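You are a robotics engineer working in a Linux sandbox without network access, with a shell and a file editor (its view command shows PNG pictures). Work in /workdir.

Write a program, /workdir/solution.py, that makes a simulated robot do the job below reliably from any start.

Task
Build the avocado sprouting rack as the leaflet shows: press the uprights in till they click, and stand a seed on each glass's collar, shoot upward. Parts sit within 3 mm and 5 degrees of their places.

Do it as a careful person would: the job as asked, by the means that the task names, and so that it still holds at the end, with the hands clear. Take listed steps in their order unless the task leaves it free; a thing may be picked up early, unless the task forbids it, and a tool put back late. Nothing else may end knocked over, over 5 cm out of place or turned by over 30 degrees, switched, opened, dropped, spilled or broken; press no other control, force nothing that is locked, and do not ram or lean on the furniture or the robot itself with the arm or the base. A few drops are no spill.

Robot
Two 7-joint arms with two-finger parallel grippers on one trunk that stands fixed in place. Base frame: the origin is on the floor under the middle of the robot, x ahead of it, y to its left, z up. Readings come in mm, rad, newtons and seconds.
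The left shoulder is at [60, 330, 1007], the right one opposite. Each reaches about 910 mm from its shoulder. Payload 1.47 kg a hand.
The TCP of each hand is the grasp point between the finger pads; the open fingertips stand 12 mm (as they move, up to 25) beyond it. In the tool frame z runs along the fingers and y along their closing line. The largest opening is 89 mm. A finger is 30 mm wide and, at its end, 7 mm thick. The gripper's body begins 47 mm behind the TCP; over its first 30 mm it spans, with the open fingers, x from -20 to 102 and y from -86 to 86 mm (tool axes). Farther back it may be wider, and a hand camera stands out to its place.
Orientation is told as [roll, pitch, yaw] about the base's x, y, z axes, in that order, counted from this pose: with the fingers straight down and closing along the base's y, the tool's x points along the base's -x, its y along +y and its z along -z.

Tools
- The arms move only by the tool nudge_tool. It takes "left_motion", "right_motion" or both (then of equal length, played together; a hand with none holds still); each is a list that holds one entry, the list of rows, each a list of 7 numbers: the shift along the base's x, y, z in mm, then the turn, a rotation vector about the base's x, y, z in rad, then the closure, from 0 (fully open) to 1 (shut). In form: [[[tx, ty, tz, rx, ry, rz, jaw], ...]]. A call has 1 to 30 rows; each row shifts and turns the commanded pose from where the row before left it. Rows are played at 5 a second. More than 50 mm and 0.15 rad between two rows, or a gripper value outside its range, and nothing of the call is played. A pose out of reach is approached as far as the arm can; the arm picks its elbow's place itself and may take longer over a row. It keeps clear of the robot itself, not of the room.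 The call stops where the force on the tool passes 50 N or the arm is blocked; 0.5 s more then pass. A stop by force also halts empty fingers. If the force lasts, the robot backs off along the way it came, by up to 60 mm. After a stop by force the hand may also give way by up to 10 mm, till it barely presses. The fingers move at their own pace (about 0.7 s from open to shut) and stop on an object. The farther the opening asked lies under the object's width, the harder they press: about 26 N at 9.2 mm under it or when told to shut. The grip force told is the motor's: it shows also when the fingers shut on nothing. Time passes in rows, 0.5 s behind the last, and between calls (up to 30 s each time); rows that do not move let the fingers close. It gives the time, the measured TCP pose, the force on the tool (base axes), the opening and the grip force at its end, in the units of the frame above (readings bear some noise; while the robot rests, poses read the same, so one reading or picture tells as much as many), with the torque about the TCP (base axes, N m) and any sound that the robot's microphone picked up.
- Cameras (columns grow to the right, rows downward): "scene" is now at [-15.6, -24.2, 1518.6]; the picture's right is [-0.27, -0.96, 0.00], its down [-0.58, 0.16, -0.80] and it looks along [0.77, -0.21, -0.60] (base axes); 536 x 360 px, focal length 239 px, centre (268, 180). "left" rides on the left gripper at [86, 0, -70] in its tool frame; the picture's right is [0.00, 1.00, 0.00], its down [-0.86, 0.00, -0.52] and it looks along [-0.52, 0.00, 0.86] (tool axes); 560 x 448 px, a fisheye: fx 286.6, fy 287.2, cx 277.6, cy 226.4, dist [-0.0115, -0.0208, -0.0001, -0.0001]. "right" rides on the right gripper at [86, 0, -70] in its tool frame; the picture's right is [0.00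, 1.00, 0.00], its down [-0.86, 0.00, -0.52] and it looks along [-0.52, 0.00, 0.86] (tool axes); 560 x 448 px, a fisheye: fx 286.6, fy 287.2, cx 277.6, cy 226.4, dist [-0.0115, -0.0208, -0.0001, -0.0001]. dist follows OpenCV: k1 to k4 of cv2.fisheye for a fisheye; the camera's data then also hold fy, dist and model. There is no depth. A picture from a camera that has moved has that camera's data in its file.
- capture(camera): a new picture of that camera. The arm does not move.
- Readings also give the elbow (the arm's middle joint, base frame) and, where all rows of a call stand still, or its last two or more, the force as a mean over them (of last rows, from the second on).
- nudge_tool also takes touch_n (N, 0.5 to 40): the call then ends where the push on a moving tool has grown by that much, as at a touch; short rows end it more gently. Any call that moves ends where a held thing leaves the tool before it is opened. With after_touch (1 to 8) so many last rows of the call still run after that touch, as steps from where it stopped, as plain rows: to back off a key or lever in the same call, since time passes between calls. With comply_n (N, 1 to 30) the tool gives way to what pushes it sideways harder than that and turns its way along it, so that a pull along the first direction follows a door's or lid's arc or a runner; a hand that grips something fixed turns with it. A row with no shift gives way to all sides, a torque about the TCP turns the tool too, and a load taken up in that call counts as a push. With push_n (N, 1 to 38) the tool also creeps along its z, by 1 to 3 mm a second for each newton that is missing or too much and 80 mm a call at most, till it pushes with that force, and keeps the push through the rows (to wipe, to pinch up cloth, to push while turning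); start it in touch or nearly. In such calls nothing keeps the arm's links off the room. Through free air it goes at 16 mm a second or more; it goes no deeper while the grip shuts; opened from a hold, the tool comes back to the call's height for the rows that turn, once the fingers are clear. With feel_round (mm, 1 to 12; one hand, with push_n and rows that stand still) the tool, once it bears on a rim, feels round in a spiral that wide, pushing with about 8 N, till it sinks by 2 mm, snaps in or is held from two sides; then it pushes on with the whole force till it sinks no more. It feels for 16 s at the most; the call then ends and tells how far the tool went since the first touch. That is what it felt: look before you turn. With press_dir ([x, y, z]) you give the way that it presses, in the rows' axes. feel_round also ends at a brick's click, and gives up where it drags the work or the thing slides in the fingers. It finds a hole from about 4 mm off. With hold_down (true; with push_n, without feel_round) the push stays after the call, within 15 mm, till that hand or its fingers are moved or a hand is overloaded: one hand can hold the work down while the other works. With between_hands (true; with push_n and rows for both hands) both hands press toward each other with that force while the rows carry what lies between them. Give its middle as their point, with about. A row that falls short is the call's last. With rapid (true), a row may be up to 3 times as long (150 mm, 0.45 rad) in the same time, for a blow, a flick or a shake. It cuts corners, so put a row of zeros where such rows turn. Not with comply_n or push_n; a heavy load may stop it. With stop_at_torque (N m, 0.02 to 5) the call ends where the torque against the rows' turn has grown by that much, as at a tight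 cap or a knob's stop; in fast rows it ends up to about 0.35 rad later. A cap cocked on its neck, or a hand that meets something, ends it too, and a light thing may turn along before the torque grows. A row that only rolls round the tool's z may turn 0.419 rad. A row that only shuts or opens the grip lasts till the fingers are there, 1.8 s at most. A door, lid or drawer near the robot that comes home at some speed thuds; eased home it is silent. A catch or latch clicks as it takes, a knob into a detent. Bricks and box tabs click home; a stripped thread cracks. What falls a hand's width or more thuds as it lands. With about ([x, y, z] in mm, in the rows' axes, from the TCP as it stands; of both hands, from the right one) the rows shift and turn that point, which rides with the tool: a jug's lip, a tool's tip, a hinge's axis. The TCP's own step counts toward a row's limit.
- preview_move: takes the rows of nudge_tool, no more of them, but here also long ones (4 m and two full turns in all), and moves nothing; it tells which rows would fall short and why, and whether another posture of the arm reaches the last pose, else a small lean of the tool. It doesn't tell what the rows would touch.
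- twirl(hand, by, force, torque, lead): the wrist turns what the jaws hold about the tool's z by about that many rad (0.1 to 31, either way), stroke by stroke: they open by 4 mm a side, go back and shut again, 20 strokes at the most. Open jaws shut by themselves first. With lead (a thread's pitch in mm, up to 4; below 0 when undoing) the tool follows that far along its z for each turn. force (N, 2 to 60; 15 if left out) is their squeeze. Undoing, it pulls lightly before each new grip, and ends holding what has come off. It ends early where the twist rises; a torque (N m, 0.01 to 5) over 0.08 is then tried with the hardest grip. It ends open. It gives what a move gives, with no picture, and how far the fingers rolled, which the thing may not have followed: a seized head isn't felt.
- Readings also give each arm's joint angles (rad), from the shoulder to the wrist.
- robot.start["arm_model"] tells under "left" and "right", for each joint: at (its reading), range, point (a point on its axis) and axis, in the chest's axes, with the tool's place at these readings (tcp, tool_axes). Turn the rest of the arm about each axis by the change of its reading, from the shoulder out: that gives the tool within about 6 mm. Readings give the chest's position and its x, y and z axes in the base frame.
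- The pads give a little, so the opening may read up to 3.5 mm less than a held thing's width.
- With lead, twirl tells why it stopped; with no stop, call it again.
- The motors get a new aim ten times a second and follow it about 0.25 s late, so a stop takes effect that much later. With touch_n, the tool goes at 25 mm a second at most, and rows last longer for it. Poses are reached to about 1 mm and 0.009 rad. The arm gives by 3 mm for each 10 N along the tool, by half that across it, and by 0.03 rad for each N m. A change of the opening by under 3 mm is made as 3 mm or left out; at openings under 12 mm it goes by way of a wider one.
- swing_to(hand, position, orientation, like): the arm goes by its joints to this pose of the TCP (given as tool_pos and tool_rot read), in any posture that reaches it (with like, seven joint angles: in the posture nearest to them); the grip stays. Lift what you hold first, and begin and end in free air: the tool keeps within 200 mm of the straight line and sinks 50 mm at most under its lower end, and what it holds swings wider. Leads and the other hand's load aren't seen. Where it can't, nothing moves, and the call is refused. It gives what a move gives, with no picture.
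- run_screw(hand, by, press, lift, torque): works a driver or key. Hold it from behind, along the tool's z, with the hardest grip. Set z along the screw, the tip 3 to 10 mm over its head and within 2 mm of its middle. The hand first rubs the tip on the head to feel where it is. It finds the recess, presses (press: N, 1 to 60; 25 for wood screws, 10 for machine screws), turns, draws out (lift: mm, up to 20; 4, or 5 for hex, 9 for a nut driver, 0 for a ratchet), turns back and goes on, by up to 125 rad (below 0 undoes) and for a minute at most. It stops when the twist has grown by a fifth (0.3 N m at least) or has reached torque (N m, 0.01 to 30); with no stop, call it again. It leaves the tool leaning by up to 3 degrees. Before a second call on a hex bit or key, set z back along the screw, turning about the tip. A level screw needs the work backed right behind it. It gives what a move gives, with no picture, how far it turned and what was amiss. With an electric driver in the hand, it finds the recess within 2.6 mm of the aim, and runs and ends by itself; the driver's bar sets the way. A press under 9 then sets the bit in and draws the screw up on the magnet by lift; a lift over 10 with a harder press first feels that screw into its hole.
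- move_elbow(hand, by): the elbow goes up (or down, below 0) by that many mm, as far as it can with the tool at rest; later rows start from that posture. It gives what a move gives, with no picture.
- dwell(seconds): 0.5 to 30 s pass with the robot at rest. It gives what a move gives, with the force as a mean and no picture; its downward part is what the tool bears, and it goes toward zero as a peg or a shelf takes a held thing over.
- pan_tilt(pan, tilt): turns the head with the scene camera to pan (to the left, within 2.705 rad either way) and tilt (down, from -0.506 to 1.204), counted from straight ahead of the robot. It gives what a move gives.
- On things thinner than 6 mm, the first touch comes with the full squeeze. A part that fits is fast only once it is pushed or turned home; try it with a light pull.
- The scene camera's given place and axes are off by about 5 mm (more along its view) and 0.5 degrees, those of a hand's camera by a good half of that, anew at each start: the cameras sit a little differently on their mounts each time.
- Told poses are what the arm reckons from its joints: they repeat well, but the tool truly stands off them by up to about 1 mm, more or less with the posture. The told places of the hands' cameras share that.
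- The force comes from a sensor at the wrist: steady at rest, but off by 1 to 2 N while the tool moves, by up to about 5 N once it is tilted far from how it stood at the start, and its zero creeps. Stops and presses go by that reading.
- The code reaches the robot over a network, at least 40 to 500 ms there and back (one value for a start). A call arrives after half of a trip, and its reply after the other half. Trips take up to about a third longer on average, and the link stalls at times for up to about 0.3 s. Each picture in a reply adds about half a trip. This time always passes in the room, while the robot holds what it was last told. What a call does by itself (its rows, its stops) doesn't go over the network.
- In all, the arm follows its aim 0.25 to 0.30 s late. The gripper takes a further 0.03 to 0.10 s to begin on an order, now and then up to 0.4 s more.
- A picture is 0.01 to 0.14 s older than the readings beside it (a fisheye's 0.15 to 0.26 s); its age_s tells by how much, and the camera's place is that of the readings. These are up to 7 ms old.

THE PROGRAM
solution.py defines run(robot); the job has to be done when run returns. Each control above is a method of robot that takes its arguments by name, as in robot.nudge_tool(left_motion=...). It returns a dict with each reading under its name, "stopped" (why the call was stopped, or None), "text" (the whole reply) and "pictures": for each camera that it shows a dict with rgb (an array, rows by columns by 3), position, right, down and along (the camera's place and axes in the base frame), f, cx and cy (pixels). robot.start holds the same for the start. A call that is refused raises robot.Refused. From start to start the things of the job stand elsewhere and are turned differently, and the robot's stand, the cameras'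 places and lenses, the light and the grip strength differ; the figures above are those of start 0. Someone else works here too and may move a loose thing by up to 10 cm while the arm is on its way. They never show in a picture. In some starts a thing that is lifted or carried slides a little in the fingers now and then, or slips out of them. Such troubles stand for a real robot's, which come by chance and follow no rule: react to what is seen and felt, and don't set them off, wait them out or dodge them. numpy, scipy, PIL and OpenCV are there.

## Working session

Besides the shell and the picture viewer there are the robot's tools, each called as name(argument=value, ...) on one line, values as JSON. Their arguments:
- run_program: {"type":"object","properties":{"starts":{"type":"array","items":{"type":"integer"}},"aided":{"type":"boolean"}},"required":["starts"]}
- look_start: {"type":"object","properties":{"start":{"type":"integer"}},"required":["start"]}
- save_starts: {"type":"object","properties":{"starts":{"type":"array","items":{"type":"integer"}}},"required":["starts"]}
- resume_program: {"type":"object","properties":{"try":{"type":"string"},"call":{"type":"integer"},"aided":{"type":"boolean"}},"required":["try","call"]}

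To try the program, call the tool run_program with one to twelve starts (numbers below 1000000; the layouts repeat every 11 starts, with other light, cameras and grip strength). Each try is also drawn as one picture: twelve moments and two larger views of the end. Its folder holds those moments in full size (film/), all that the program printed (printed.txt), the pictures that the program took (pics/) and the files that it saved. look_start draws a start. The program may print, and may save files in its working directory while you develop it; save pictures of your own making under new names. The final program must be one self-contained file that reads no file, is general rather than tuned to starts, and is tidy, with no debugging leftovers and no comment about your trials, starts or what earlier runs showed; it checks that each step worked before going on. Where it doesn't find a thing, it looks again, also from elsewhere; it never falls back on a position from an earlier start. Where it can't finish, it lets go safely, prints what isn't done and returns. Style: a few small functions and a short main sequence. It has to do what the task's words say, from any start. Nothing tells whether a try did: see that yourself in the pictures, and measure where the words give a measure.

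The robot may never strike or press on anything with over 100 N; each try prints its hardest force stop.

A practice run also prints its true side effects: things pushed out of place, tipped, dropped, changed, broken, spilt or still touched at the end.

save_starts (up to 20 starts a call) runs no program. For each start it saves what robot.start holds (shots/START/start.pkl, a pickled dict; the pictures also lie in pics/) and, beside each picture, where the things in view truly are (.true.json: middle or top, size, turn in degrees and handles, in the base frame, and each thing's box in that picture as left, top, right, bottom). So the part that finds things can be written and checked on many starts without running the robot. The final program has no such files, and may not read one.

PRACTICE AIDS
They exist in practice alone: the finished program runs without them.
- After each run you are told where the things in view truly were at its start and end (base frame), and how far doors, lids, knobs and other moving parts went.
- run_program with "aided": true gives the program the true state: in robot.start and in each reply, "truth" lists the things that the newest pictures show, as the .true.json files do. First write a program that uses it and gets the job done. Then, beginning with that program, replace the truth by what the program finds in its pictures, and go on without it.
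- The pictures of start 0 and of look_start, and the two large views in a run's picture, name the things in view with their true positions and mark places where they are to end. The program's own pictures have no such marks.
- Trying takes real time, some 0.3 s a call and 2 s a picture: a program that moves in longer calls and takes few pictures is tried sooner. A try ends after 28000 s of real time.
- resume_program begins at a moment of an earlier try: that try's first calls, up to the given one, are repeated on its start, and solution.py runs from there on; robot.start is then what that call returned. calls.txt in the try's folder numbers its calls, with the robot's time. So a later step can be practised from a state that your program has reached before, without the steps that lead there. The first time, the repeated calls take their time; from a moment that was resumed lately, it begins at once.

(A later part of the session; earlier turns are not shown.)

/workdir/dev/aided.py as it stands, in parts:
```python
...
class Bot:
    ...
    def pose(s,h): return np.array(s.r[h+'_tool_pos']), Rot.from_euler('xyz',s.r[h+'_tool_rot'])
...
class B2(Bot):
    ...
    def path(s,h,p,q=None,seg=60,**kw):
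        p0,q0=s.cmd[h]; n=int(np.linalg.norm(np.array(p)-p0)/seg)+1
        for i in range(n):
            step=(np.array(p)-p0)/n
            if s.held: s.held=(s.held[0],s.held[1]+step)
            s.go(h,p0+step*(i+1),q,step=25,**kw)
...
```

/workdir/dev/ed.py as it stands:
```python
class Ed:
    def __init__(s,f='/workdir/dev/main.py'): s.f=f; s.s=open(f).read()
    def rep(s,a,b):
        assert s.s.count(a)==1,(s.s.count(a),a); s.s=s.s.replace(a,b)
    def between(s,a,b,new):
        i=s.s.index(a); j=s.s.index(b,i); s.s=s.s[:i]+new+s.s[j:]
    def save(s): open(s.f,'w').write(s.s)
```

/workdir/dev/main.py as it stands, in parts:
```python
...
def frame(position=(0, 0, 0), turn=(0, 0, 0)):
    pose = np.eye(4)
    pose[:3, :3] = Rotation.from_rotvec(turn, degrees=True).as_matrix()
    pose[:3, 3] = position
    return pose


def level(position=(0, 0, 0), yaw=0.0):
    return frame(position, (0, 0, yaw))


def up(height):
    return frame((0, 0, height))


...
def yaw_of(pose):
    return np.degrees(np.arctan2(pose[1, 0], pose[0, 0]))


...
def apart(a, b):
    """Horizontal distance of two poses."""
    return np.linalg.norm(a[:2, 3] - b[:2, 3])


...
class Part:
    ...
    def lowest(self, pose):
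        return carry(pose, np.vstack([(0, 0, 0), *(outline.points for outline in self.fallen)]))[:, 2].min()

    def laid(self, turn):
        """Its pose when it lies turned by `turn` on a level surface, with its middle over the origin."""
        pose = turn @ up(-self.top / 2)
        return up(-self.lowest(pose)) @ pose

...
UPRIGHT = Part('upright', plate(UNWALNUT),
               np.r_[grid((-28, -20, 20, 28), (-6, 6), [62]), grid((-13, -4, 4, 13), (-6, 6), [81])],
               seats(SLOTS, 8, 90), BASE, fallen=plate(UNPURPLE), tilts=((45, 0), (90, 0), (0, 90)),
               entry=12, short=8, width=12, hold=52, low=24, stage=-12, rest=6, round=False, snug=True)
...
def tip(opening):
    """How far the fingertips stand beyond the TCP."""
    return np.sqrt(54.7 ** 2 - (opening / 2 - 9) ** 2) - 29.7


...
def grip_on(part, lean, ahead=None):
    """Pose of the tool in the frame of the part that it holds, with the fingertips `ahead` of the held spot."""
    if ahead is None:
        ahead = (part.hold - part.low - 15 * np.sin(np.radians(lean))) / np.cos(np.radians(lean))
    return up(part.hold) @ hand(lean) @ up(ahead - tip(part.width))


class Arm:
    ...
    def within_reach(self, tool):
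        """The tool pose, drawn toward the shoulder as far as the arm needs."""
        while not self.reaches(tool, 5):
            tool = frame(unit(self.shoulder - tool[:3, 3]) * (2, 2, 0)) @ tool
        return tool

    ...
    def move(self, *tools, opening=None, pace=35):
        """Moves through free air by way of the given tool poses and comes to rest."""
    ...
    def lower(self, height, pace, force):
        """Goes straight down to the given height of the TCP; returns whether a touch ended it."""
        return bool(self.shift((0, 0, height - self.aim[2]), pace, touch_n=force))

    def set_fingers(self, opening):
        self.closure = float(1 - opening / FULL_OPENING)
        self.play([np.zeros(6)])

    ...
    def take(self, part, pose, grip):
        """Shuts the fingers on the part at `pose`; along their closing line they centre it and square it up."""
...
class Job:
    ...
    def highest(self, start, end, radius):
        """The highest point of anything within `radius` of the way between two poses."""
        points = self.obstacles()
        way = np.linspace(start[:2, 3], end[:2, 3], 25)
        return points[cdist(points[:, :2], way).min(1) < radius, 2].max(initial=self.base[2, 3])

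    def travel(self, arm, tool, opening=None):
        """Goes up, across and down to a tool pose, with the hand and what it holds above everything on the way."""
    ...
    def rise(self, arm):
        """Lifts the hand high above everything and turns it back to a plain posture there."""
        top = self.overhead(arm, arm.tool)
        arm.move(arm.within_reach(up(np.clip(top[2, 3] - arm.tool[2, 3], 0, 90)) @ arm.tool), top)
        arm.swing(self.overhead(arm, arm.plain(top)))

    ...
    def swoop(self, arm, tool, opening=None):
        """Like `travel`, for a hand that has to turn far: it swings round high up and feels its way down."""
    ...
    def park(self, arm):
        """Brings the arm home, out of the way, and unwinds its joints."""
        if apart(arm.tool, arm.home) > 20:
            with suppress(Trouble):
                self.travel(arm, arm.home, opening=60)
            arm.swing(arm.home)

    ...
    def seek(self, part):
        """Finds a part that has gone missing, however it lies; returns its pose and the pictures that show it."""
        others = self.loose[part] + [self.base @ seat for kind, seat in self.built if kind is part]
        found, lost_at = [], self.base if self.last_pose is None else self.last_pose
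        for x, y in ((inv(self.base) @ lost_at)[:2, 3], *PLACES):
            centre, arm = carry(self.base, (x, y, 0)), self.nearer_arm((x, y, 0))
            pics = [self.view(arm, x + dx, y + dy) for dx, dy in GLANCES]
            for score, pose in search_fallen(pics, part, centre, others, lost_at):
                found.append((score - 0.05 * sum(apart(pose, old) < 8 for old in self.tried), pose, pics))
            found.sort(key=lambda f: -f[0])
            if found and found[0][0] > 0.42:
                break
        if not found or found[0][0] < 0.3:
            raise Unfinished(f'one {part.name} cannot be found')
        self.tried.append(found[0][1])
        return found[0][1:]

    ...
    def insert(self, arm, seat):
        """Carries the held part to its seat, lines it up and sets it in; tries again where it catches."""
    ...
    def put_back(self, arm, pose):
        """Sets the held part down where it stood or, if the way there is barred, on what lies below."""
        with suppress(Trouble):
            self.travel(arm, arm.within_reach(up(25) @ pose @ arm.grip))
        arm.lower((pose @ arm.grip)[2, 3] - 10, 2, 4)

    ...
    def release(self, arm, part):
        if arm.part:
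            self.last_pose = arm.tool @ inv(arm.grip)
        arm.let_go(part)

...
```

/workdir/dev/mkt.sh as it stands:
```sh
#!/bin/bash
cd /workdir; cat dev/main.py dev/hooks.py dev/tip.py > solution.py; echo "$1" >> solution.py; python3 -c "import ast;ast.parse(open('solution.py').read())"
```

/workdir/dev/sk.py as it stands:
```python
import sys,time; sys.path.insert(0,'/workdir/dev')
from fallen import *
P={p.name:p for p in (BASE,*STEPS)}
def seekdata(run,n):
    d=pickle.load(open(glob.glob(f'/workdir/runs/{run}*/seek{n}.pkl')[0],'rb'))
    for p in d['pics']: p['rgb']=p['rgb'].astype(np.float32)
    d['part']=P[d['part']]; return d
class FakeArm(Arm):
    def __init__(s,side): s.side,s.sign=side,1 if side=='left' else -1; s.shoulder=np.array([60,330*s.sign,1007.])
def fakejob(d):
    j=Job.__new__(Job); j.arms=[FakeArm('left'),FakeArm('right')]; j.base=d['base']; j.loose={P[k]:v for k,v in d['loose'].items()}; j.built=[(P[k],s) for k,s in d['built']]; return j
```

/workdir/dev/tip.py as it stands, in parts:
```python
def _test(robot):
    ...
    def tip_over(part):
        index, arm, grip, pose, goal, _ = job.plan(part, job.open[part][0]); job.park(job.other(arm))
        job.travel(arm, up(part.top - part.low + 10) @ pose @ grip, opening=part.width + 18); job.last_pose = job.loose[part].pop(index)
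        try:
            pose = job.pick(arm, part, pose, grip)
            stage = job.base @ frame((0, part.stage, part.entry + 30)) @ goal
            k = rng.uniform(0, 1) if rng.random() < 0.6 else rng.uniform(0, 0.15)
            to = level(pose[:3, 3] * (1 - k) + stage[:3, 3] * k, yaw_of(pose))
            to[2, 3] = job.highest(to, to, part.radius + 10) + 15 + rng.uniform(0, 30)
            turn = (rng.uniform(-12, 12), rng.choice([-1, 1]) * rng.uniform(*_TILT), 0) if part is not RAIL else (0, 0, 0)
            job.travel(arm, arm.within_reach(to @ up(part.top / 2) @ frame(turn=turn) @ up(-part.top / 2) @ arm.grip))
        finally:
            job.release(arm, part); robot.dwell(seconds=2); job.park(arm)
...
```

run_program(starts=[47,48,49,50], aided=true)

```text
start 47: the program ran to its end; ended at 379 s after 152 calls; force stops 0; side effects: none; picture: runs/037_start47/film.png
truly, at the start (base frame, mm): rack base middle [703.0, -35.0, 764.0], turned -88.0 degrees; sprouting glass middle [688.0, 204.0, 806.0], turned -88.0 degrees; sprouting glass middle [684.0, 284.0, 806.0], turned -88.0 degrees; sprouting glass middle [768.0, 208.0, 806.0], turned -88.0 degrees; sprouting glass middle [764.0, 288.0, 806.0], turned -88.0 degrees; rack rail middle [593.0, -40.0, 760.0], turned -88.0 degrees; seed collar middle [603.0, -275.0, 763.0], turned -88.0 degrees; sprouted seed middle [759.0, -268.0, 785.0], turned -88.0 degrees; seed collar middle [607.0, -360.0, 763.0], turned -88.0 degrees; sprouted seed middle [762.0, -338.0, 785.0], turned -38.0 degrees; seed collar middle [685.0, -271.0, 763.0], turned -88.0 degrees; sprouted seed middle [827.0, -265.0, 785.0], turned 12.0 degrees; seed collar middle [689.0, -356.0, 763.0], turned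 -88.0 degrees; sprouted seed middle [830.0, -335.0, 785.0], turned 62.0 degrees; rack upright middle [588.0, 272.0, 800.0], turned -88.0 degrees; rack upright middle [590.0, 208.0, 800.0], turned -88.0 degrees
truly, at the end (base frame, mm): rack base middle [703.0, -35.0, 764.0], turned -87.0 degrees; sprouting glass middle [688.0, 204.0, 806.0], turned -88.0 degrees; sprouting glass middle [684.0, 284.0, 806.0], turned -88.0 degrees; sprouting glass middle [768.0, 208.0, 806.0], turned -88.0 degrees; sprouting glass middle [764.0, 288.0, 806.0], turned -88.0 degrees; rack rail middle [703.0, -35.0, 830.0], turned -88.0 degrees; seed collar middle [603.0, -275.0, 763.0], turned -88.0 degrees; sprouted seed middle [759.0, -268.0, 785.0], turned -88.0 degrees; seed collar middle [607.0, -360.0, 763.0], turned -88.0 degrees; sprouted seed middle [762.0, -338.0, 785.0], turned -38.0 degrees; seed collar middle [685.0, -271.0, 763.0], turned -88.0 degrees; sprouted seed middle [827.0, -265.0, 785.0], turned 12.0 degrees; seed collar middle [689.0, -356.0, 763.0], turned -88.0 degrees; sprouted seed middle [830.0, -335.0, 785.0], turned 62.0 degrees; rack upright middle [696.0, 115.0, 803.0], turned -87.0 degrees; rack upright middle [710.0, -185.0, 803.0], turned -87.0 degrees

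start 48: the program ran to its end; ended at 326 s after 127 calls; force stops 0; side effects: none; picture: runs/037_start48/film.png
truly, at the start (base frame, mm): rack base middle [698.0, -78.0, 764.0], turned -90.0 degrees; sprouting glass middle [692.0, 162.0, 806.0], turned -90.0 degrees; sprouting glass middle [691.0, 242.0, 806.0], turned -90.0 degrees; sprouting glass middle [772.0, 162.0, 806.0], turned -90.0 degrees; sprouting glass middle [771.0, 242.0, 806.0], turned -90.0 degrees; rack rail middle [588.0, -79.0, 760.0], turned -90.0 degrees; seed collar middle [590.0, -314.0, 763.0], turned -90.0 degrees; sprouted seed middle [746.0, -313.0, 785.0], turned -90.0 degrees; seed collar middle [590.0, -399.0, 763.0], turned -90.0 degrees; sprouted seed middle [746.0, -383.0, 785.0], turned -40.0 degrees; seed collar middle [672.0, -313.0, 763.0], turned -90.0 degrees; sprouted seed middle [814.0, -312.0, 785.0], turned 10.0 degrees; seed collar middle [672.0, -398.0, 763.0], turned -90.0 degrees; sprouted seed middle [814.0, -382.0, 785.0], turned 60.0 degrees; rack upright middle [594.0, 233.0, 800.0], turned -90.0 degrees; rack upright middle [595.0, 169.0, 800.0], turned -90.0 degrees
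truly, at the end (base frame, mm): rack base middle [698.0, -78.0, 764.0], turned -90.0 degrees; sprouting glass middle [692.0, 162.0, 806.0], turned -90.0 degrees; sprouting glass middle [691.0, 242.0, 806.0], turned -90.0 degrees; sprouting glass middle [772.0, 162.0, 806.0], turned -90.0 degrees; sprouting glass middle [771.0, 242.0, 806.0], turned -90.0 degrees; rack rail middle [698.0, -77.0, 830.0], turned -90.0 degrees; seed collar middle [590.0, -314.0, 763.0], turned -90.0 degrees; sprouted seed middle [746.0, -313.0, 785.0], turned -90.0 degrees; seed collar middle [590.0, -399.0, 763.0], turned -90.0 degrees; sprouted seed middle [746.0, -383.0, 785.0], turned -40.0 degrees; seed collar middle [672.0, -313.0, 763.0], turned -90.0 degrees; sprouted seed middle [814.0, -312.0, 785.0], turned 10.0 degrees; seed collar middle [672.0, -398.0, 763.0], turned -90.0 degrees; sprouted seed middle [814.0, -382.0, 785.0], turned 60.0 degrees; rack upright middle [697.0, 72.0, 803.0], turned -90.0 degrees; rack upright middle [699.0, -228.0, 803.0], turned -89.0 degrees

start 49: the program ran to its end; ended at 399 s after 84 calls; force stops 0; side effects: sr end1 on the floor; picture: runs/037_start49/film.png
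truly, at the start (base frame, mm): rack base middle [703.0, -30.0, 764.0], turned -87.0 degrees; sprouting glass middle [686.0, 209.0, 806.0], turned -87.0 degrees; sprouting glass middle [681.0, 289.0, 806.0], turned -87.0 degrees; sprouting glass middle [765.0, 214.0, 806.0], turned -87.0 degrees; sprouting glass middle [761.0, 293.0, 806.0], turned -87.0 degrees; rack rail middle [593.0, -36.0, 760.0], turned -87.0 degrees; seed collar middle [605.0, -270.0, 763.0], turned -87.0 degrees; sprouted seed middle [761.0, -262.0, 785.0], turned -87.0 degrees; seed collar middle [610.0, -355.0, 763.0], turned -87.0 degrees; sprouted seed middle [765.0, -332.0, 785.0], turned -37.0 degrees; seed collar middle [687.0, -266.0, 763.0], turned -87.0 degrees; sprouted seed middle [829.0, -259.0, 785.0], turned 13.0 degrees; seed collar middle [692.0, -351.0, 763.0], turned -87.0 degrees; sprouted seed middle [833.0, -329.0, 785.0], turned 63.0 degrees; rack upright middle [585.0, 276.0, 800.0], turned -87.0 degrees; rack upright middle [588.0, 212.0, 800.0], turned -87.0 degrees
truly, at the end (base frame, mm): rack base middle [703.0, -30.0, 764.0], turned -87.0 degrees; sprouting glass middle [686.0, 209.0, 806.0], turned -87.0 degrees; sprouting glass middle [681.0, 289.0, 806.0], turned -87.0 degrees; sprouting glass middle [765.0, 214.0, 806.0], turned -87.0 degrees; sprouting glass middle [761.0, 293.0, 806.0], turned -87.0 degrees; rack rail middle [593.0, -36.0, 760.0], turned -87.0 degrees; seed collar middle [605.0, -270.0, 763.0], turned -87.0 degrees; sprouted seed middle [761.0, -262.0, 785.0], turned -87.0 degrees; seed collar middle [610.0, -355.0, 763.0], turned -87.0 degrees; sprouted seed middle [765.0, -332.0, 785.0], turned -37.0 degrees; seed collar middle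 [687.0, -266.0, 763.0], turned -87.0 degrees; sprouted seed middle [829.0, -259.0, 785.0], turned 13.0 degrees; seed collar middle [692.0, -351.0, 763.0], turned -87.0 degrees; sprouted seed middle [833.0, -329.0, 785.0], turned 63.0 degrees; rack upright middle [585.0, 276.0, 800.0], turned -87.0 degrees; rack upright middle [343.0, 953.0, 6.0], turned -26.0 degrees
[84] U: a fallen upright is out of reach

start 50: the program ran to its end; ended at 399 s after 147 calls; force stops 0; side effects: none; picture: runs/037_start50/film.png
truly, at the start (base frame, mm): rack base middle [695.0, -80.0, 764.0], turned -90.0 degrees; sprouting glass middle [692.0, 160.0, 806.0], turned -90.0 degrees; sprouting glass middle [692.0, 240.0, 806.0], turned -90.0 degrees; sprouting glass middle [772.0, 160.0, 806.0], turned -90.0 degrees; sprouting glass middle [772.0, 240.0, 806.0], turned -90.0 degrees; rack rail middle [585.0, -79.0, 760.0], turned -90.0 degrees; seed collar middle [583.0, -314.0, 763.0], turned -90.0 degrees; sprouted seed middle [739.0, -315.0, 785.0], turned -90.0 degrees; seed collar middle [582.0, -399.0, 763.0], turned -90.0 degrees; sprouted seed middle [738.0, -385.0, 785.0], turned -40.0 degrees; seed collar middle [665.0, -314.0, 763.0], turned -90.0 degrees; sprouted seed middle [807.0, -316.0, 785.0], turned 10.0 degrees; seed collar middle [664.0, -399.0, 763.0], turned -90.0 degrees; sprouted seed middle [806.0, -386.0, 785.0], turned 60.0 degrees; rack upright middle [595.0, 233.0, 800.0], turned -90.0 degrees; rack upright middle [595.0, 169.0, 800.0], turned -90.0 degrees
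truly, at the end (base frame, mm): rack base middle [695.0, -80.0, 764.0], turned -90.0 degrees; sprouting glass middle [692.0, 160.0, 806.0], turned -90.0 degrees; sprouting glass middle [692.0, 240.0, 806.0], turned -90.0 degrees; sprouting glass middle [772.0, 160.0, 806.0], turned -90.0 degrees; sprouting glass middle [772.0, 240.0, 806.0], turned -90.0 degrees; rack rail middle [695.0, -79.0, 830.0], turned -91.0 degrees; seed collar middle [583.0, -314.0, 763.0], turned -90.0 degrees; sprouted seed middle [739.0, -315.0, 785.0], turned -90.0 degrees; seed collar middle [582.0, -399.0, 763.0], turned -90.0 degrees; sprouted seed middle [738.0, -385.0, 785.0], turned -40.0 degrees; seed collar middle [665.0, -314.0, 763.0], turned -90.0 degrees; sprouted seed middle [807.0, -316.0, 785.0], turned 10.0 degrees; seed collar middle [664.0, -399.0, 763.0], turned -90.0 degrees; sprouted seed middle [806.0, -386.0, 785.0], turned 60.0 degrees; rack upright middle [696.0, 70.0, 803.0], turned -91.0 degrees; rack upright middle [693.0, -230.0, 803.0], turned -90.0 degrees
[51] Trying again: the upright is not between the fingers.
```

```bash
cd /workdir; for r in 037_start47 037_start48 037_start49 037_start50; do echo "## $r"; grep -vE "^  \.|^    fit" runs/$r/log.txt | awk '/#### TIP/{p=1} p' | grep -E "TIP|MATCHES|SOUGHT|RESCUE|PRINT|STANDING|REFUSED|SEATED False|PLAN" | cut -c1-150 | head -42; done; grep -A14 "#### TIP" runs/037_start49/log.txt | cut -c1-170
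```

```text
## 037_start47
#### TIP upright 22
PLAN right lean 20 take [588.6 208.9 759. ] 3 put 2 open 18
MATCHES 0.56[627.  67. 804.]t6 0.06[742. 229. 851.]t99 0.05[724. 204. 795.]t8
SOUGHT upright call 42 cpu 123 err [-1.1  0.  -1.9] tilt 6.3/6 true [628.0, 67.0, 806.0] yaw -80.0
STANDING False
RESCUE right L 25 take lean 19 askew 27 put [ 705.1 -104.1  773. ] tilt 0 askew 2 cpu 128
PLAN right lean 10 take [ 705.1 -104.1  773. ] 17 put 2 open 18
PLAN left lean 12 take [586.3 272.6 759. ] 1 put 2 open 18
#### TIP rail 116
PLAN right lean 20 take [590.5 -39.6 753. ] 92 put 92 open 18
MATCHES 0.79[595. -38. 759.]t1 0.51[593.  32. 759.]t2 0.51[ 598. -108.  758.]t3
SOUGHT rail call 137 cpu 231 err [-1.6  0.8 -1.1] tilt 1.2/0 true [597.0, -39.0, 760.0] yaw -88.0
STANDING True
PLAN right lean 20 take [595.5 -38.2 753. ] 92 put 92 open 18
## 037_start48
#### TIP upright 22
PLAN right lean 12 take [594.6 169.1 758.8] 1 put 0 open 18
MATCHES 0.86[540. 107. 793.]t1 0.14[688.  35. 776.]t93 0.07[576. 210. 812.]t2
SOUGHT upright call 42 cpu 123 err [ 0.4 -1.4 -0.8] tilt 0.9/0 true [540.0, 108.0, 794.0] yaw -89.0
STANDING True
PLAN right lean 10 take [540.2 106.4 752.8] 1 put 0 open 18
PLAN left lean 10 take [594.6 233.1 758.8] -1 put 0 open 18
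#### TIP rail 91
PLAN right lean 8 take [586.6 -80.3 752.8] 90 put 90 open 18
MATCHES 0.90[590. -78. 760.]t1 0.61[590.  -8. 759.]t1 0.57[ 590. -148.  759.]t2
SOUGHT rail call 112 cpu 228 err [ 1.9  1.2 -0.5] tilt 0.7/0 true [588.0, -79.0, 760.0] yaw -90.0
STANDING True
PLAN right lean 8 take [589.9 -77.7 752.8] 90 put 90 open 18
## 037_start49
#### TIP upright 22
PLAN right lean 20 take [589.  212.1 760.4] 4 put 3 open 18
MATCHES 0.24[725. 210. 803.]t7 0.17[724. 209. 789.]t3 0.02[646. 198. 811.]t3
MATCHES 0.10[ 539. -155.  859.]t49 0.05[528.  74. 870.]t11 0.04[558.  45. 864.]t96
MATCHES 0.05[709. 249. 820.]t1 0.05[740. 234. 782.]t98 0.04[763. 254. 793.]t6
MATCHES 0.06[ 544. -419.  863.]t52 0.05[ 816. -323.  786.]t1 0.01[ 631. -443.  848.]t45
MATCHES 0.11[726. 278. 833.]t16 0.10[679. 251. 814.]t21 0.05[720. 233. 882.]t9
MATCHES 0.44[ 906. -171.  808.]t75 0.22[ 901. -156.  843.]t8 0.15[899. -68. 798.]t89
SOUGHT upright call 82 cpu 842 err [ 321.  -447.2    8. ] tilt 75.3/0 true [585.0, 276.0, 800.0] yaw -87.0
STANDING False
PRINT U: a fallen upright is out of reach
## 037_start50
#### TIP upright 22
PLAN right lean 12 take [595.2 169.4 758.4] 0 put 0 open 18
MATCHES 0.76[618. 132. 794.]t1 0.10[772. 198. 805.]t5 0.04[737. 246. 818.]t11
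SOUGHT upright call 42 cpu 123 err [ 0.3 -0.2 -0.2] tilt 0.6/0 true [618.0, 132.0, 794.0] yaw -94.0
STANDING True
PLAN right lean 10 take [618.5 131.5 752.4] -5 put 0 open 18
PRINT Trying again: the upright is not between the fingers.
MATCHES 0.81[619. 132. 794.]t1 0.08[768. 195. 787.]t1 0.02[653. 232. 799.]t8
SOUGHT upright call 60 cpu 265 err [ 0.6 -0.3  0.2] tilt 0.7/0 true [618.0, 132.0, 794.0] yaw -94.0
STANDING True
PLAN right lean 10 take [618.6 131.5 752.4] -5 put 0 open 18
PLAN left lean 14 take [595.5 233.5 758.4] -2 put 0 open 18
#### TIP rail 111
PLAN right lean 6 take [584.2 -79.6 752.4] 89 put 89 open 18
MATCHES 0.76[585. -80. 758.]t2 0.55[ 586. -150.  758.]t1 0.51[585. -10. 758.]t2
SOUGHT rail call 132 cpu 366 err [ 0.1 -0.7 -1.6] tilt 1.6/0 true [585.0, -79.0, 760.0] yaw -90.0
STANDING True
PLAN right lean 6 take [585.3 -79.9 752.4] 90 put 89 open 18
#### TIP upright 22
PLAN right lean 20 take [589.  212.1 760.4] 4 put 3 open 18
  .23 82.3 l n16 d[-205.5  355.3   15.6]  -> [398.5, 470.1, 1020.2] F[0.2, 0.2, -0.1] w60.0 j[-0.485, -0.513, 0.042, 2.41, 0.113, 1.084, -0.497] 
  .24 swing_to [-0.487, -0.506, 0.045, 2.405, 0.112, 1.086, -0.49] 
  .25 90.0 r n25 d[ 189.3  681.8 -140.4]  -> [589.0, 212.6, 878.8] F[0.0, -0.8, 0.4] w30.0 j[0.618, 1.07, 0.583, 0.836, -0.831, 1.173, 1.08] 
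    fit#0 pick pics [26] share 0.84 moved [-0.7  0.5 -0. ] [-0.  -0.  -0.7]
  .27 92.0 r n3 d[-0.8  0.3 -5.7]  -> [588.5, 213.0, 872.8] F[-0.2, -0.9, 0.5] w30.0 j[0.62, 1.073, 0.576, 0.846, -0.834, 1.161, 1.103] 
  .28 95.5 r n13 d[  0.    0.  -60.7] touch -> [588.3, 212.8, 811.9] F[-0.3, -0.9, 0.4] w30.0 j[0.593, 1.147, 0.593, 0.901, -0.915, 1.068, 1.168] 
    fit#1 pick pics [29] share 0.79 moved [-0.4 -0.3 -0. ] [0.  0.  0.3]
  .30 97.7 r n1 d[0. 0. 0.]  -> [588.2, 212.8, 811.9] F[-0.3, -0.8, 0.5] w12.0 j[0.593, 1.147, 0.593, 0.901, -0.913, 1.068, 1.166] 
PICK upright err [-0.1 -0.8 -0.2] tilt 0.0/0 true [588.0, 213.0, 801.0] yaw -87.0
  .31 101.0 r n12 d[  57.7 -160.1   52.2]  -> [645.6, 52.3, 864.2] F[-0.1, -0.5, 0.1] w12.0 j[0.126, 0.948, 0.757, 1.171, -0.625, 1.107, 0.817] 
  .32 102.3 r n1 d[0. 0. 0.]  -> [645.6, 52.5, 864.4] F[-0.1, -0.5, 0.3] w22.0 j[0.126, 0.948, 0.757, 1.171, -0.625, 1.107, 0.817] 
  .33 104.0 r n4 d[ 0.  0. 77.]  -> [645.6, 52.7, 941.6] F[-0.2, -0.3, 0.1] w22.0 j[0.162, 0.883, 0.768, 1.037, -0.565, 1.271, 0.775] ['heard: thud, thud, thud']
  .34 dwell  
```

View /workdir/runs/037_start49/film.png

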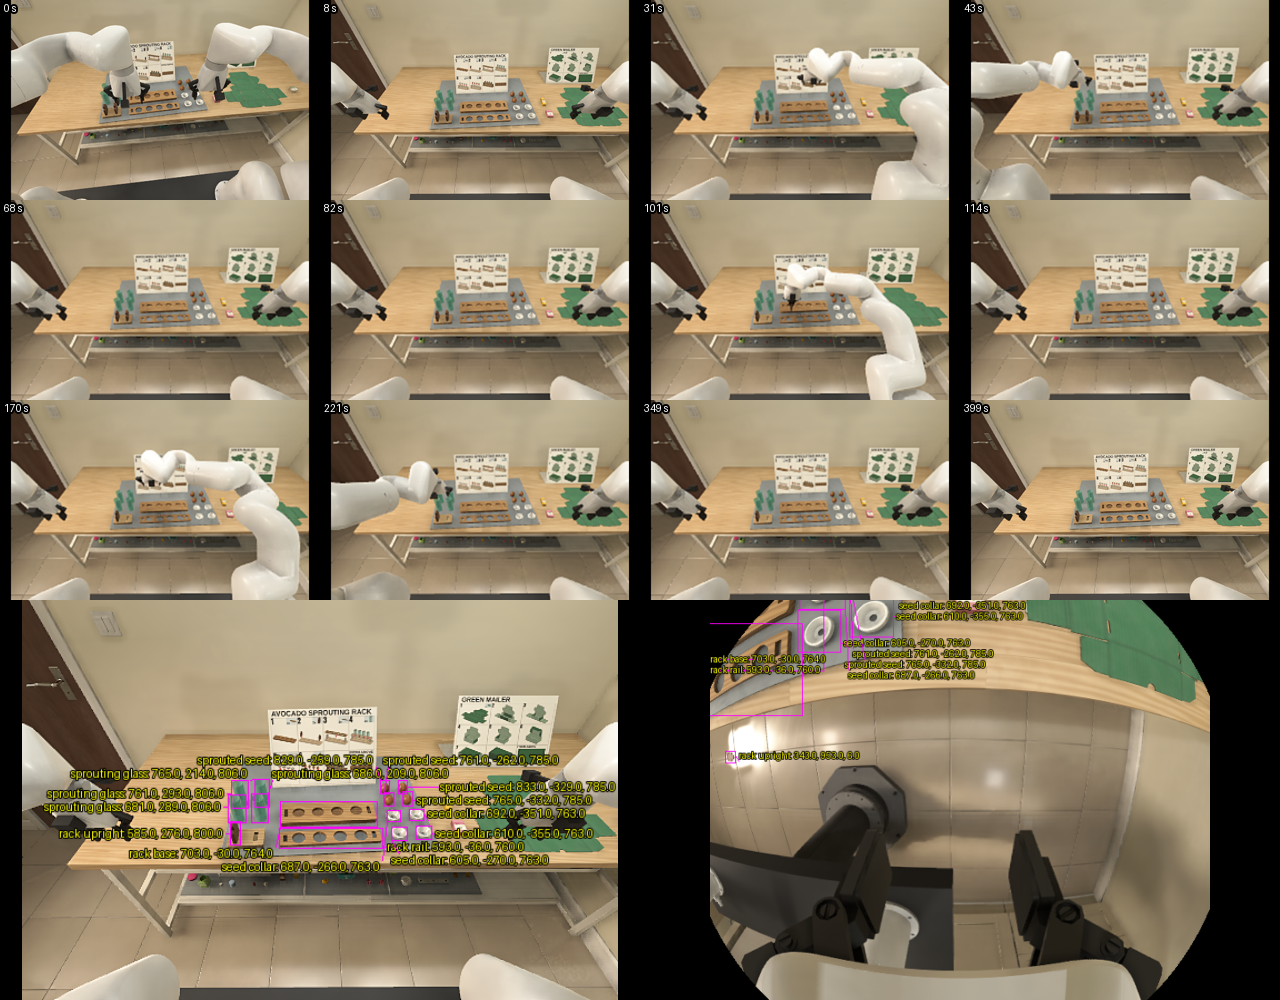

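```bash
cd /workdir; grep -vE "^  \." runs/037_start50/log.txt | grep -B4 -A12 "not between" | grep -E "fit#|PRINT|PICK" | cut -c1-150; python3 - <<'E'
import sys; sys.path.insert(0,'dev')
from ed import Ed
e=Ed()
e.rep('''                found.append((score - 0.05 * sum(apart(pose, old) < 8 for old in self.tried), pose, pics))
''','''                if part.lowest(pose) < self.highest(pose, pose, part.top + part.radius) + 22:
                    found.append((score - 0.05 * sum(apart(pose, old) < 8 for old in self.tried), pose, pics))
''')
e.save()
e=Ed('/workdir/dev/tip.py')
e.rep('''            stage = job.base''','''            if _EDGE and part is UPRIGHT:
                job.put_back(arm, pose); job.release(arm, part); job.park(arm); job.last_pose = pose
                s = rng.choice([-1, 1]); g = grip_on(part, 45, 10)
                arm = job.arms[0] if pose[1, 3] > 200 else arm
                job.swoop(arm, up(70) @ pose @ g, opening=30); arm.lower((pose @ g)[2, 3], 3, 4); arm.take(part, pose, g)
                arm.move(up(60) @ arm.tool)
                to = job.base @ level((rng.uniform(-60, 60), 0, 20), -90 + rng.uniform(-25, 25)) @ part.laid(frame(turn=(0, 90, 0)))
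                if (to @ g)[2, 2] > -0.3: to = job.base @ level((rng.uniform(-60, 60), 0, 20), -90) @ part.laid(frame(turn=(0, -90, 0)))
                to = level((0, 0, 0)) @ to
                job.swoop(arm, up(15) @ to @ g); arm.lower((to @ g)[2, 3] - 8, 2, 3); job.release(arm, part); job.rise(arm)
                return
            stage = job.base''')
e.save()
E
cat dev/cases.py | head -40
```

```text
    fit#3 pick pics [46] share 0.79 moved [-0.7 -0.2 -0. ] [-0. -0.  1.]
    fit#4 pick pics [49] share 0.55 moved [3.3 0.2 0. ] [ 0.  -0.   1.1]
PRINT Trying again: the upright is not between the fingers.
    fit#5 standing pics [56, 58, 60] share 0.81 moved [-0. -0. -0.] [ 0. -0. -0.]
    fit#6 pick pics [64] share 0.76 moved [-0.9 -0.1 -0. ] [-0.   0.   0.5]
    fit#7 pick pics [67] share 0.64 moved [-0.5 -0.2 -0. ] [-0.  -0.   0.8]
PICK upright err [-0.7  0.3 -2.1] tilt 0.0/0 true [618.0, 131.0, 795.0] yaw -94.0
    fit#8 sight_rack pics [71] share 0.97 moved [ 1.2  0.6 -0.4] [0.  0.1 0.1]
    fit#9 sight_rack pics [72] share 0.99 moved [ 1.  -1.5  0.7] [-0.   0.1 -0. ]
    fit#10 measure pics [71, 72] share 0.87 moved [0.3 0.2 2.3] [-0.   0.2  0.2]
import sys; sys.path.insert(0,'/workdir/dev')
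from sk import *
def case(run,n,calls=None):
    d=seekdata(run,n)
    if calls:
        r=Run(run); f=next(f for f in r.fits if [p['call'] for p in f['pics']]==calls)
        d['pics']=[r.pic(p) for p in f['pics']]
        for p in d['pics']: p['blockers']=p['blockers'][:2]
    d['others']=d['loose'][d['part'].name]+[d['base']@s for k,s in d['built'] if k==d['part'].name]
    d['centre']=np.r_[np.mean([p['position'][:2] for p in d['pics'][:2]],0),d['base'][2,3]]
    return d
def true(d,pose):
    c=carry(pose,(0,0,d['part'].top/2)); T=[t for t in d['truth'] if t['name']==NAMES[d['part'].name]]
    t=min(T,key=lambda t:np.linalg.norm(t['centre']-c)); return f"{c.round()} t{tilt_of(pose):.0f} e{np.linalg.norm(c-t['centre']):.0f}/{t['tilt']}"
def go(d,part=None):
    part=part or d['part']; t=time.time()
    r=sorted(search_fallen(d["pics"],part,d["centre"],d["others"],d["base"]),key=lambda f:-f[0])
    return r,' | '.join(f'{s:.2f} {true(d,p)}' for s,p in r[:3])+f' {time.time()-t:.0f}s'
```

```bash
cd /workdir; python3 - <<'E'
import sys; sys.path.insert(0,'dev')
from ed import Ed
e=Ed('/workdir/dev/tip.py')
e.between("            if _EDGE","            stage = job.base",'''            if _EDGE and part is UPRIGHT:
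                spot = [(0, 0, 20), (70, -85, 0), (200, 10, 0)][rng.integers(3)]
                to = up(2) @ job.base @ level(spot, yaw_of(pose) - yaw_of(job.base) + rng.uniform(-25, 25)) @ part.laid(frame(turn=(0, -48, 0)))
                job.travel(arm, arm.within_reach(up(10) @ to @ arm.grip)); arm.lower((to @ arm.grip)[2, 3] - 8, 2, 2); arm.set_fingers(15)
                robot.dwell(seconds=2)
                return
''')
e.save()
E
bash dev/mkt.sh "_SEED=0; _EDGE=1; _TILT=(10,30); _TIPS=dict(upright=1); _BUILD=('upright',)"
```

```text
(no output)
```

run_program(starts=[51,52,53], aided=true)

```text
start 51: the program ran to its end; ended at 350 s after 76 calls; force stops 0; side effects: none; picture: runs/038_start51/film.png
truly, at the start (base frame, mm): rack base middle [698.0, -38.0, 764.0], turned -88.0 degrees; sprouting glass middle [686.0, 202.0, 806.0], turned -88.0 degrees; sprouting glass middle [684.0, 282.0, 806.0], turned -88.0 degrees; sprouting glass middle [766.0, 204.0, 806.0], turned -88.0 degrees; sprouting glass middle [764.0, 284.0, 806.0], turned -88.0 degrees; rack rail middle [588.0, -41.0, 760.0], turned -88.0 degrees; seed collar middle [594.0, -276.0, 763.0], turned -88.0 degrees; sprouted seed middle [750.0, -272.0, 785.0], turned -88.0 degrees; seed collar middle [596.0, -361.0, 763.0], turned -88.0 degrees; sprouted seed middle [752.0, -342.0, 785.0], turned -38.0 degrees; seed collar middle [676.0, -274.0, 763.0], turned -88.0 degrees; sprouted seed middle [818.0, -270.0, 785.0], turned 12.0 degrees; seed collar middle [678.0, -359.0, 763.0], turned -88.0 degrees; sprouted seed middle [820.0, -340.0, 785.0], turned 62.0 degrees; rack upright middle [587.0, 271.0, 800.0], turned -88.0 degrees; rack upright middle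 [589.0, 207.0, 800.0], turned -88.0 degrees
truly, at the end (base frame, mm): rack base middle [698.0, -38.0, 764.0], turned -88.0 degrees; sprouting glass middle [686.0, 202.0, 806.0], turned -88.0 degrees; sprouting glass middle [684.0, 282.0, 806.0], turned -88.0 degrees; sprouting glass middle [766.0, 204.0, 806.0], turned -88.0 degrees; sprouting glass middle [764.0, 284.0, 806.0], turned -88.0 degrees; rack rail middle [588.0, -41.0, 760.0], turned -88.0 degrees; seed collar middle [594.0, -276.0, 763.0], turned -88.0 degrees; sprouted seed middle [750.0, -272.0, 785.0], turned -88.0 degrees; seed collar middle [596.0, -361.0, 763.0], turned -88.0 degrees; sprouted seed middle [752.0, -342.0, 785.0], turned -38.0 degrees; seed collar middle [676.0, -274.0, 763.0], turned -88.0 degrees; sprouted seed middle [818.0, -270.0, 785.0], turned 12.0 degrees; seed collar middle [678.0, -359.0, 763.0], turned -88.0 degrees; sprouted seed middle [820.0, -340.0, 785.0], turned 62.0 degrees; rack upright middle [587.0, 271.0, 800.0], turned -88.0 degrees; rack upright middle [678.0, 175.0, 782.0], turned -108.0 degrees
[36] tip: the right arm was stopped in row 18 (right hand): the arm was blocked (hand on something outside); the commanded pose is now the measured one
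[76] U: a fallen upright is out of reach

start 52: the program ran to its end; ended at 708 s after 207 calls; force stops 0; side effects: none; picture: runs/038_start52/film.png
truly, at the start (base frame, mm): rack base middle [699.0, -30.0, 764.0], turned -90.0 degrees; sprouting glass middle [692.0, 210.0, 806.0], turned -90.0 degrees; sprouting glass middle [691.0, 290.0, 806.0], turned -90.0 degrees; sprouting glass middle [772.0, 211.0, 806.0], turned -90.0 degrees; sprouting glass middle [771.0, 291.0, 806.0], turned -90.0 degrees; rack rail middle [589.0, -30.0, 760.0], turned -90.0 degrees; seed collar middle [590.0, -265.0, 763.0], turned -90.0 degrees; sprouted seed middle [746.0, -264.0, 785.0], turned -90.0 degrees; seed collar middle [591.0, -350.0, 763.0], turned -90.0 degrees; sprouted seed middle [747.0, -334.0, 785.0], turned -40.0 degrees; seed collar middle [672.0, -265.0, 763.0], turned -90.0 degrees; sprouted seed middle [814.0, -264.0, 785.0], turned 10.0 degrees; seed collar middle [673.0, -350.0, 763.0], turned -90.0 degrees; sprouted seed middle [815.0, -334.0, 785.0], turned 60.0 degrees; rack upright middle [594.0, 282.0, 800.0], turned -90.0 degrees; rack upright middle [595.0, 218.0, 800.0], turned -90.0 degrees
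truly, at the end (base frame, mm): rack base middle [698.0, -29.0, 764.0], turned -90.0 degrees; sprouting glass middle [692.0, 210.0, 806.0], turned -90.0 degrees; sprouting glass middle [691.0, 290.0, 806.0], turned -90.0 degrees; sprouting glass middle [772.0, 211.0, 806.0], turned -90.0 degrees; sprouting glass middle [771.0, 291.0, 806.0], turned -90.0 degrees; rack rail middle [589.0, -30.0, 760.0], turned -90.0 degrees; seed collar middle [590.0, -265.0, 763.0], turned -90.0 degrees; sprouted seed middle [746.0, -264.0, 785.0], turned -90.0 degrees; seed collar middle [591.0, -350.0, 763.0], turned -90.0 degrees; sprouted seed middle [814.0, -264.0, 785.0], turned 10.0 degrees; seed collar middle [673.0, -350.0, 763.0], turned -90.0 degrees; sprouted seed middle [815.0, -334.0, 785.0], turned 60.0 degrees; rack upright middle [697.0, 121.0, 803.0], turned -90.0 degrees; rack upright middle [699.0, -179.0, 803.0], turned 91.0 degrees; work board middle [793.0, -29.0, 749.0], turned -90.0 degrees; parts stand middle [594.0, 250.0, 763.0], turned -90.0 degrees
[123] T: the left arm was kept from its aim

start 53: the program ran to its end; ended at 234 s after 88 calls; force stops 0; side effects: none; picture: runs/038_start53/film.png
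truly, at the start (base frame, mm): rack base middle [710.0, -78.0, 764.0], turned -88.0 degrees; sprouting glass middle [695.0, 161.0, 806.0], turned -88.0 degrees; sprouting glass middle [692.0, 241.0, 806.0], turned -88.0 degrees; sprouting glass middle [775.0, 165.0, 806.0], turned -88.0 degrees; sprouting glass middle [772.0, 244.0, 806.0], turned -88.0 degrees; rack rail middle [600.0, -83.0, 760.0], turned -88.0 degrees; seed collar middle [610.0, -318.0, 763.0], turned -88.0 degrees; sprouted seed middle [766.0, -311.0, 785.0], turned -88.0 degrees; seed collar middle [614.0, -403.0, 763.0], turned -88.0 degrees; sprouted seed middle [769.0, -381.0, 785.0], turned -38.0 degrees; seed collar middle [692.0, -314.0, 763.0], turned -88.0 degrees; sprouted seed middle [834.0, -308.0, 785.0], turned 12.0 degrees; seed collar middle [696.0, -399.0, 763.0], turned -88.0 degrees; sprouted seed middle [837.0, -378.0, 785.0], turned 62.0 degrees; rack upright middle [596.0, 229.0, 800.0], turned -88.0 degrees; rack upright middle [598.0, 165.0, 800.0], turned -88.0 degrees
truly, at the end (base frame, mm): rack base middle [710.0, -78.0, 764.0], turned -88.0 degrees; sprouting glass middle [695.0, 161.0, 806.0], turned -88.0 degrees; sprouting glass middle [692.0, 241.0, 806.0], turned -88.0 degrees; sprouting glass middle [775.0, 165.0, 806.0], turned -88.0 degrees; sprouting glass middle [772.0, 244.0, 806.0], turned -88.0 degrees; rack rail middle [600.0, -83.0, 760.0], turned -88.0 degrees; seed collar middle [610.0, -318.0, 763.0], turned -88.0 degrees; sprouted seed middle [766.0, -311.0, 785.0], turned -88.0 degrees; seed collar middle [614.0, -403.0, 763.0], turned -88.0 degrees; seed collar middle [692.0, -314.0, 763.0], turned -88.0 degrees; sprouted seed middle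 [834.0, -308.0, 785.0], turned 12.0 degrees; seed collar middle [696.0, -399.0, 763.0], turned -88.0 degrees; sprouted seed middle [837.0, -378.0, 785.0], turned 62.0 degrees; rack upright middle [704.0, 72.0, 803.0], turned -88.0 degrees; rack upright middle [717.0, -228.0, 803.0], turned -87.0 degrees; work board middle [805.0, -74.0, 749.0], turned -88.0 degrees
[31] tip: the upright is not where it was seen
```

```bash
cd /workdir; for r in 038_start51 038_start52 038_start53; do echo "## $r"; grep -vE "^  \.|^    fit" runs/$r/log.txt | awk '/#### TIP/{p=1} p' | grep -E "TIP|MATCHES|SOUGHT|RESCUE|PRINT|STANDING|REFUSED|SEATED False|PLAN" | cut -c1-150 | head -42; done; grep -B9 -A3 "kept from" runs/038_start52/log.txt | cut -c1-260; grep -B3 -A1 "PRINT tip" runs/038_start53/log.txt | cut -c1-200
```

```text
## 038_start51
#### TIP upright 22
PLAN right lean 20 take [590.  207.3 760.1] 2 put 2 open 18
PRINT tip: the right arm was stopped in row 18 (right hand): the arm was blocked (hand on something outside); the commanded pose is now the measured o
MATCHES 0.28[678. 175. 783.]t89 0.13[688. 169. 797.]t5 0.05[647. 243. 805.]t30
MATCHES 0.04[684. 121. 849.]t54 0.04[689. 128. 833.]t92 0.02[ 555. -149.  856.]t30
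MATCHES 0.23[677. 175. 784.]t89 0.04[652. 201. 813.]t15 0.04[638. 277. 856.]t13
MATCHES 0.05[ 535. -416.  862.]t125 0.04[ 643. -442.  797.]t36 0.02[ 553. -390.  850.]t90
MATCHES 0.57[677. 175. 781.]t91 0.20[697. 169. 784.]t93 0.13[679. 245. 812.]t20
SOUGHT upright call 74 cpu 774 err [-1.   0.  -0.8] tilt 90.8/90 true [678.0, 175.0, 782.0] yaw -108.0
STANDING False
PRINT U: a fallen upright is out of reach
## 038_start52
#### TIP upright 22
PLAN right lean 24 take [595.1 218.4 759.7] 1 put 1 open 18
MATCHES 0.39[677. -35. 802.]t90 0.09[ 886. -146.  832.]t89 0.01[794. 178. 838.]t1
MATCHES 0.32[677. -35. 802.]t88 0.03[551.  54. 849.]t97 0.02[548. -94. 844.]t91
MATCHES 0.03[771. 247. 817.]t4 0.03[724. 251. 815.]t13 0.03[770. 254. 815.]t6
MATCHES 0.04[ 799. -323.  786.]t4 0.01[ 644. -435.  836.]t7 0.01[ 675. -429.  879.]t13
MATCHES 0.25[685. -32. 815.]t9 0.14[689. 253. 809.]t13 0.14[689. 253. 809.]t13
MATCHES 0.36[ 895. -180.  812.]t85 0.10[710. -41. 853.]t17 0.08[893. -72. 794.]t97
MATCHES 0.12[656. 238. 800.]t31 0.04[726. 227. 814.]t7 0.04[729. 267. 877.]t2
MATCHES 0.04[ 621. -576.  834.]t85 0.02[ 752. -501.  794.]t83 0.01[ 670. -470.  869.]t13
SOUGHT upright call 99 cpu 1203 err [-0.2  0.8  0.3] tilt 89.5/90 true [677.0, -36.0, 802.0] yaw -66.0
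STANDING False
RESCUE left L 65 take lean -25 askew 124 put [699.2 -26.9 773.7] tilt 0 askew 0 cpu 1208
REFUSED swing_to it found no way there; nothing moved {'hand': 'left', 'position': [663.4, -43.1, 1013.6750081134687], 'orientation': [0.0, 0.17453292
REFUSED swing_to it found no way there; nothing moved {'hand': 'left', 'position': [684.3459148616898, -18.572447640796007, 1013.6750081134687], 'orie
PRINT T: the left arm was kept from its aim
MATCHES 0.52[671. -37. 801.]t91 0.52[671. -37. 801.]t91 0.06[730. 181. 833.]t11
SOUGHT upright call 131 cpu 1353 err [ 0.4 -0.4 -0.6] tilt 90.9/90 true [671.0, -37.0, 802.0] yaw -18.0
STANDING False
RESCUE right L 65 take lean -26 askew 132 put [698.6  43.1 773.7] tilt 0 askew 0 cpu 1356
PLAN right lean 10 take [698.6  43.1 773.7] 31 put 1 open 18
PLAN left lean 10 take [595.2 282.2 759.7] -1 put 1 open 18
## 038_start53
#### TIP upright 22
PLAN right lean 10 take [580.9  65.4 760.2] 3 put 2 open 18
PRINT tip: the upright is not where it was seen
MATCHES 0.75[600. 166. 798.]t3 0.12[724. 230. 803.]t2 0.09[704. 207. 804.]t11
SOUGHT upright call 37 cpu 188 err [ 1.9  0.9 -1.5] tilt 2.8/0 true [598.0, 165.0, 800.0] yaw -88.0
STANDING True
PLAN right lean 12 take [599.5 165.6 760.2] 3 put 2 open 18
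PLAN left lean 12 take [596.2 228.7 760.2] 0 put 2 open 18
  .116 502.3 l n30 d[  0.    0.  -59.7] touch -> [661.4, -40.1, 951.6] F[-0.3, 0.6, -0.2] w12.0 j[0.511, 0.855, 0.248, 0.883, -0.445, 1.344, -1.079] 
  .117 508.9 l n30 d[  0.    0.  -59.7] touch -> [662.1, -39.4, 890.9] F[-0.5, 0.4, 0.0] w12.0 j[0.492, 0.869, 0.239, 1.033, -0.463, 1.19, -1.031] 
  .118 515.5 l n30 d[  0.    0.  -59.7] touch -> [661.6, -39.8, 830.9] F[-0.6, 0.6, 0.0] w12.0 j[0.489, 0.922, 0.225, 1.11, -0.485, 1.068, -0.99] 
  .119 517.2 l n5 d[ 0.   0.  -9.9] touch -> [661.6, -39.8, 821.2] F[-0.3, 0.9, -0.1] w12.0 j[0.49, 0.934, 0.222, 1.115, -0.49, 1.051, -0.983] 
LOWER False -9.8 [-0.3  0.9 -0.1] err [ 0.4  0.3 -0.1] tilt 76.5/77 true [667.0, -28.0, 809.0] yaw -16.0
  .120 518.2 l n1 d[0. 0. 0.]  -> [661.6, -39.8, 821.3] F[-0.2, 0.7, 0.4] w22.1 j[0.49, 0.934, 0.222, 1.115, -0.49, 1.051, -0.983] 
  .121 519.8 l n4 d[ 0.  0. 77.]  -> [661.8, -40.2, 897.9] F[-0.5, 0.3, 0.8] w22.1 j[0.496, 0.864, 0.239, 1.021, -0.457, 1.206, -1.037] 
  .122 521.6 l n6 d[ -6.9   3.7 114.7]  -> [654.8, -36.4, 1013.4] F[-0.7, 0.6, 0.0] w22.1 j[0.55, 0.871, 0.234, 0.677, -0.429, 1.524, -1.136] 
  .123 swing_to [0.553, 0.726, -0.002, 0.92, 0.002, 1.321, -0.002] 
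PRINT T: the left arm was kept from its aim
  .124 529.2 l n21 d[-255.2  505.9    6.5]  -> [399.6, 470.8, 1020.8] F[-0.3, 0.3, 0.2] w59.9 j[0.094, -0.567, -0.44, 2.4, -0.195, 1.101, -0.23] 
  .125 swing_to [-0.471, -0.508, 0.031, 2.407, 0.103, 1.082, -0.483] 
  .126 535.9 l n22 d[ 270.6 -540.5  -16.4]  -> [670.4, -70.0, 1003.8] F[-0.6, 0.2, -0.2] w88.8 j[0.257, 0.689, 0.637, 1.237, -0.878, 1.028, 1.07] 
  .29 dwell  
  .30 97.8 r n21 d[-180.8 -535.4   64.9]  -> [398.5, -469.7, 1018.6] F[-0.1, 0.1, -0.4] w60.1 j[-0.45, -0.51, 0.016, 2.412, 0.091, 1.082, -0.471] 
  .31 swing_to [-0.449, -0.506, 0.016, 2.405, 0.093, 1.084, -0.469] 
PRINT tip: the upright is not where it was seen
  .32 103.4 l n19 d[ 174.  -485.   -16.2]  -> [574.4, -14.7, 1003.2] F[0.4, 0.2, -0.1] w88.8 j[-0.187, 0.365, 1.005, 1.796, -0.895, 0.916, 1.251] 
```

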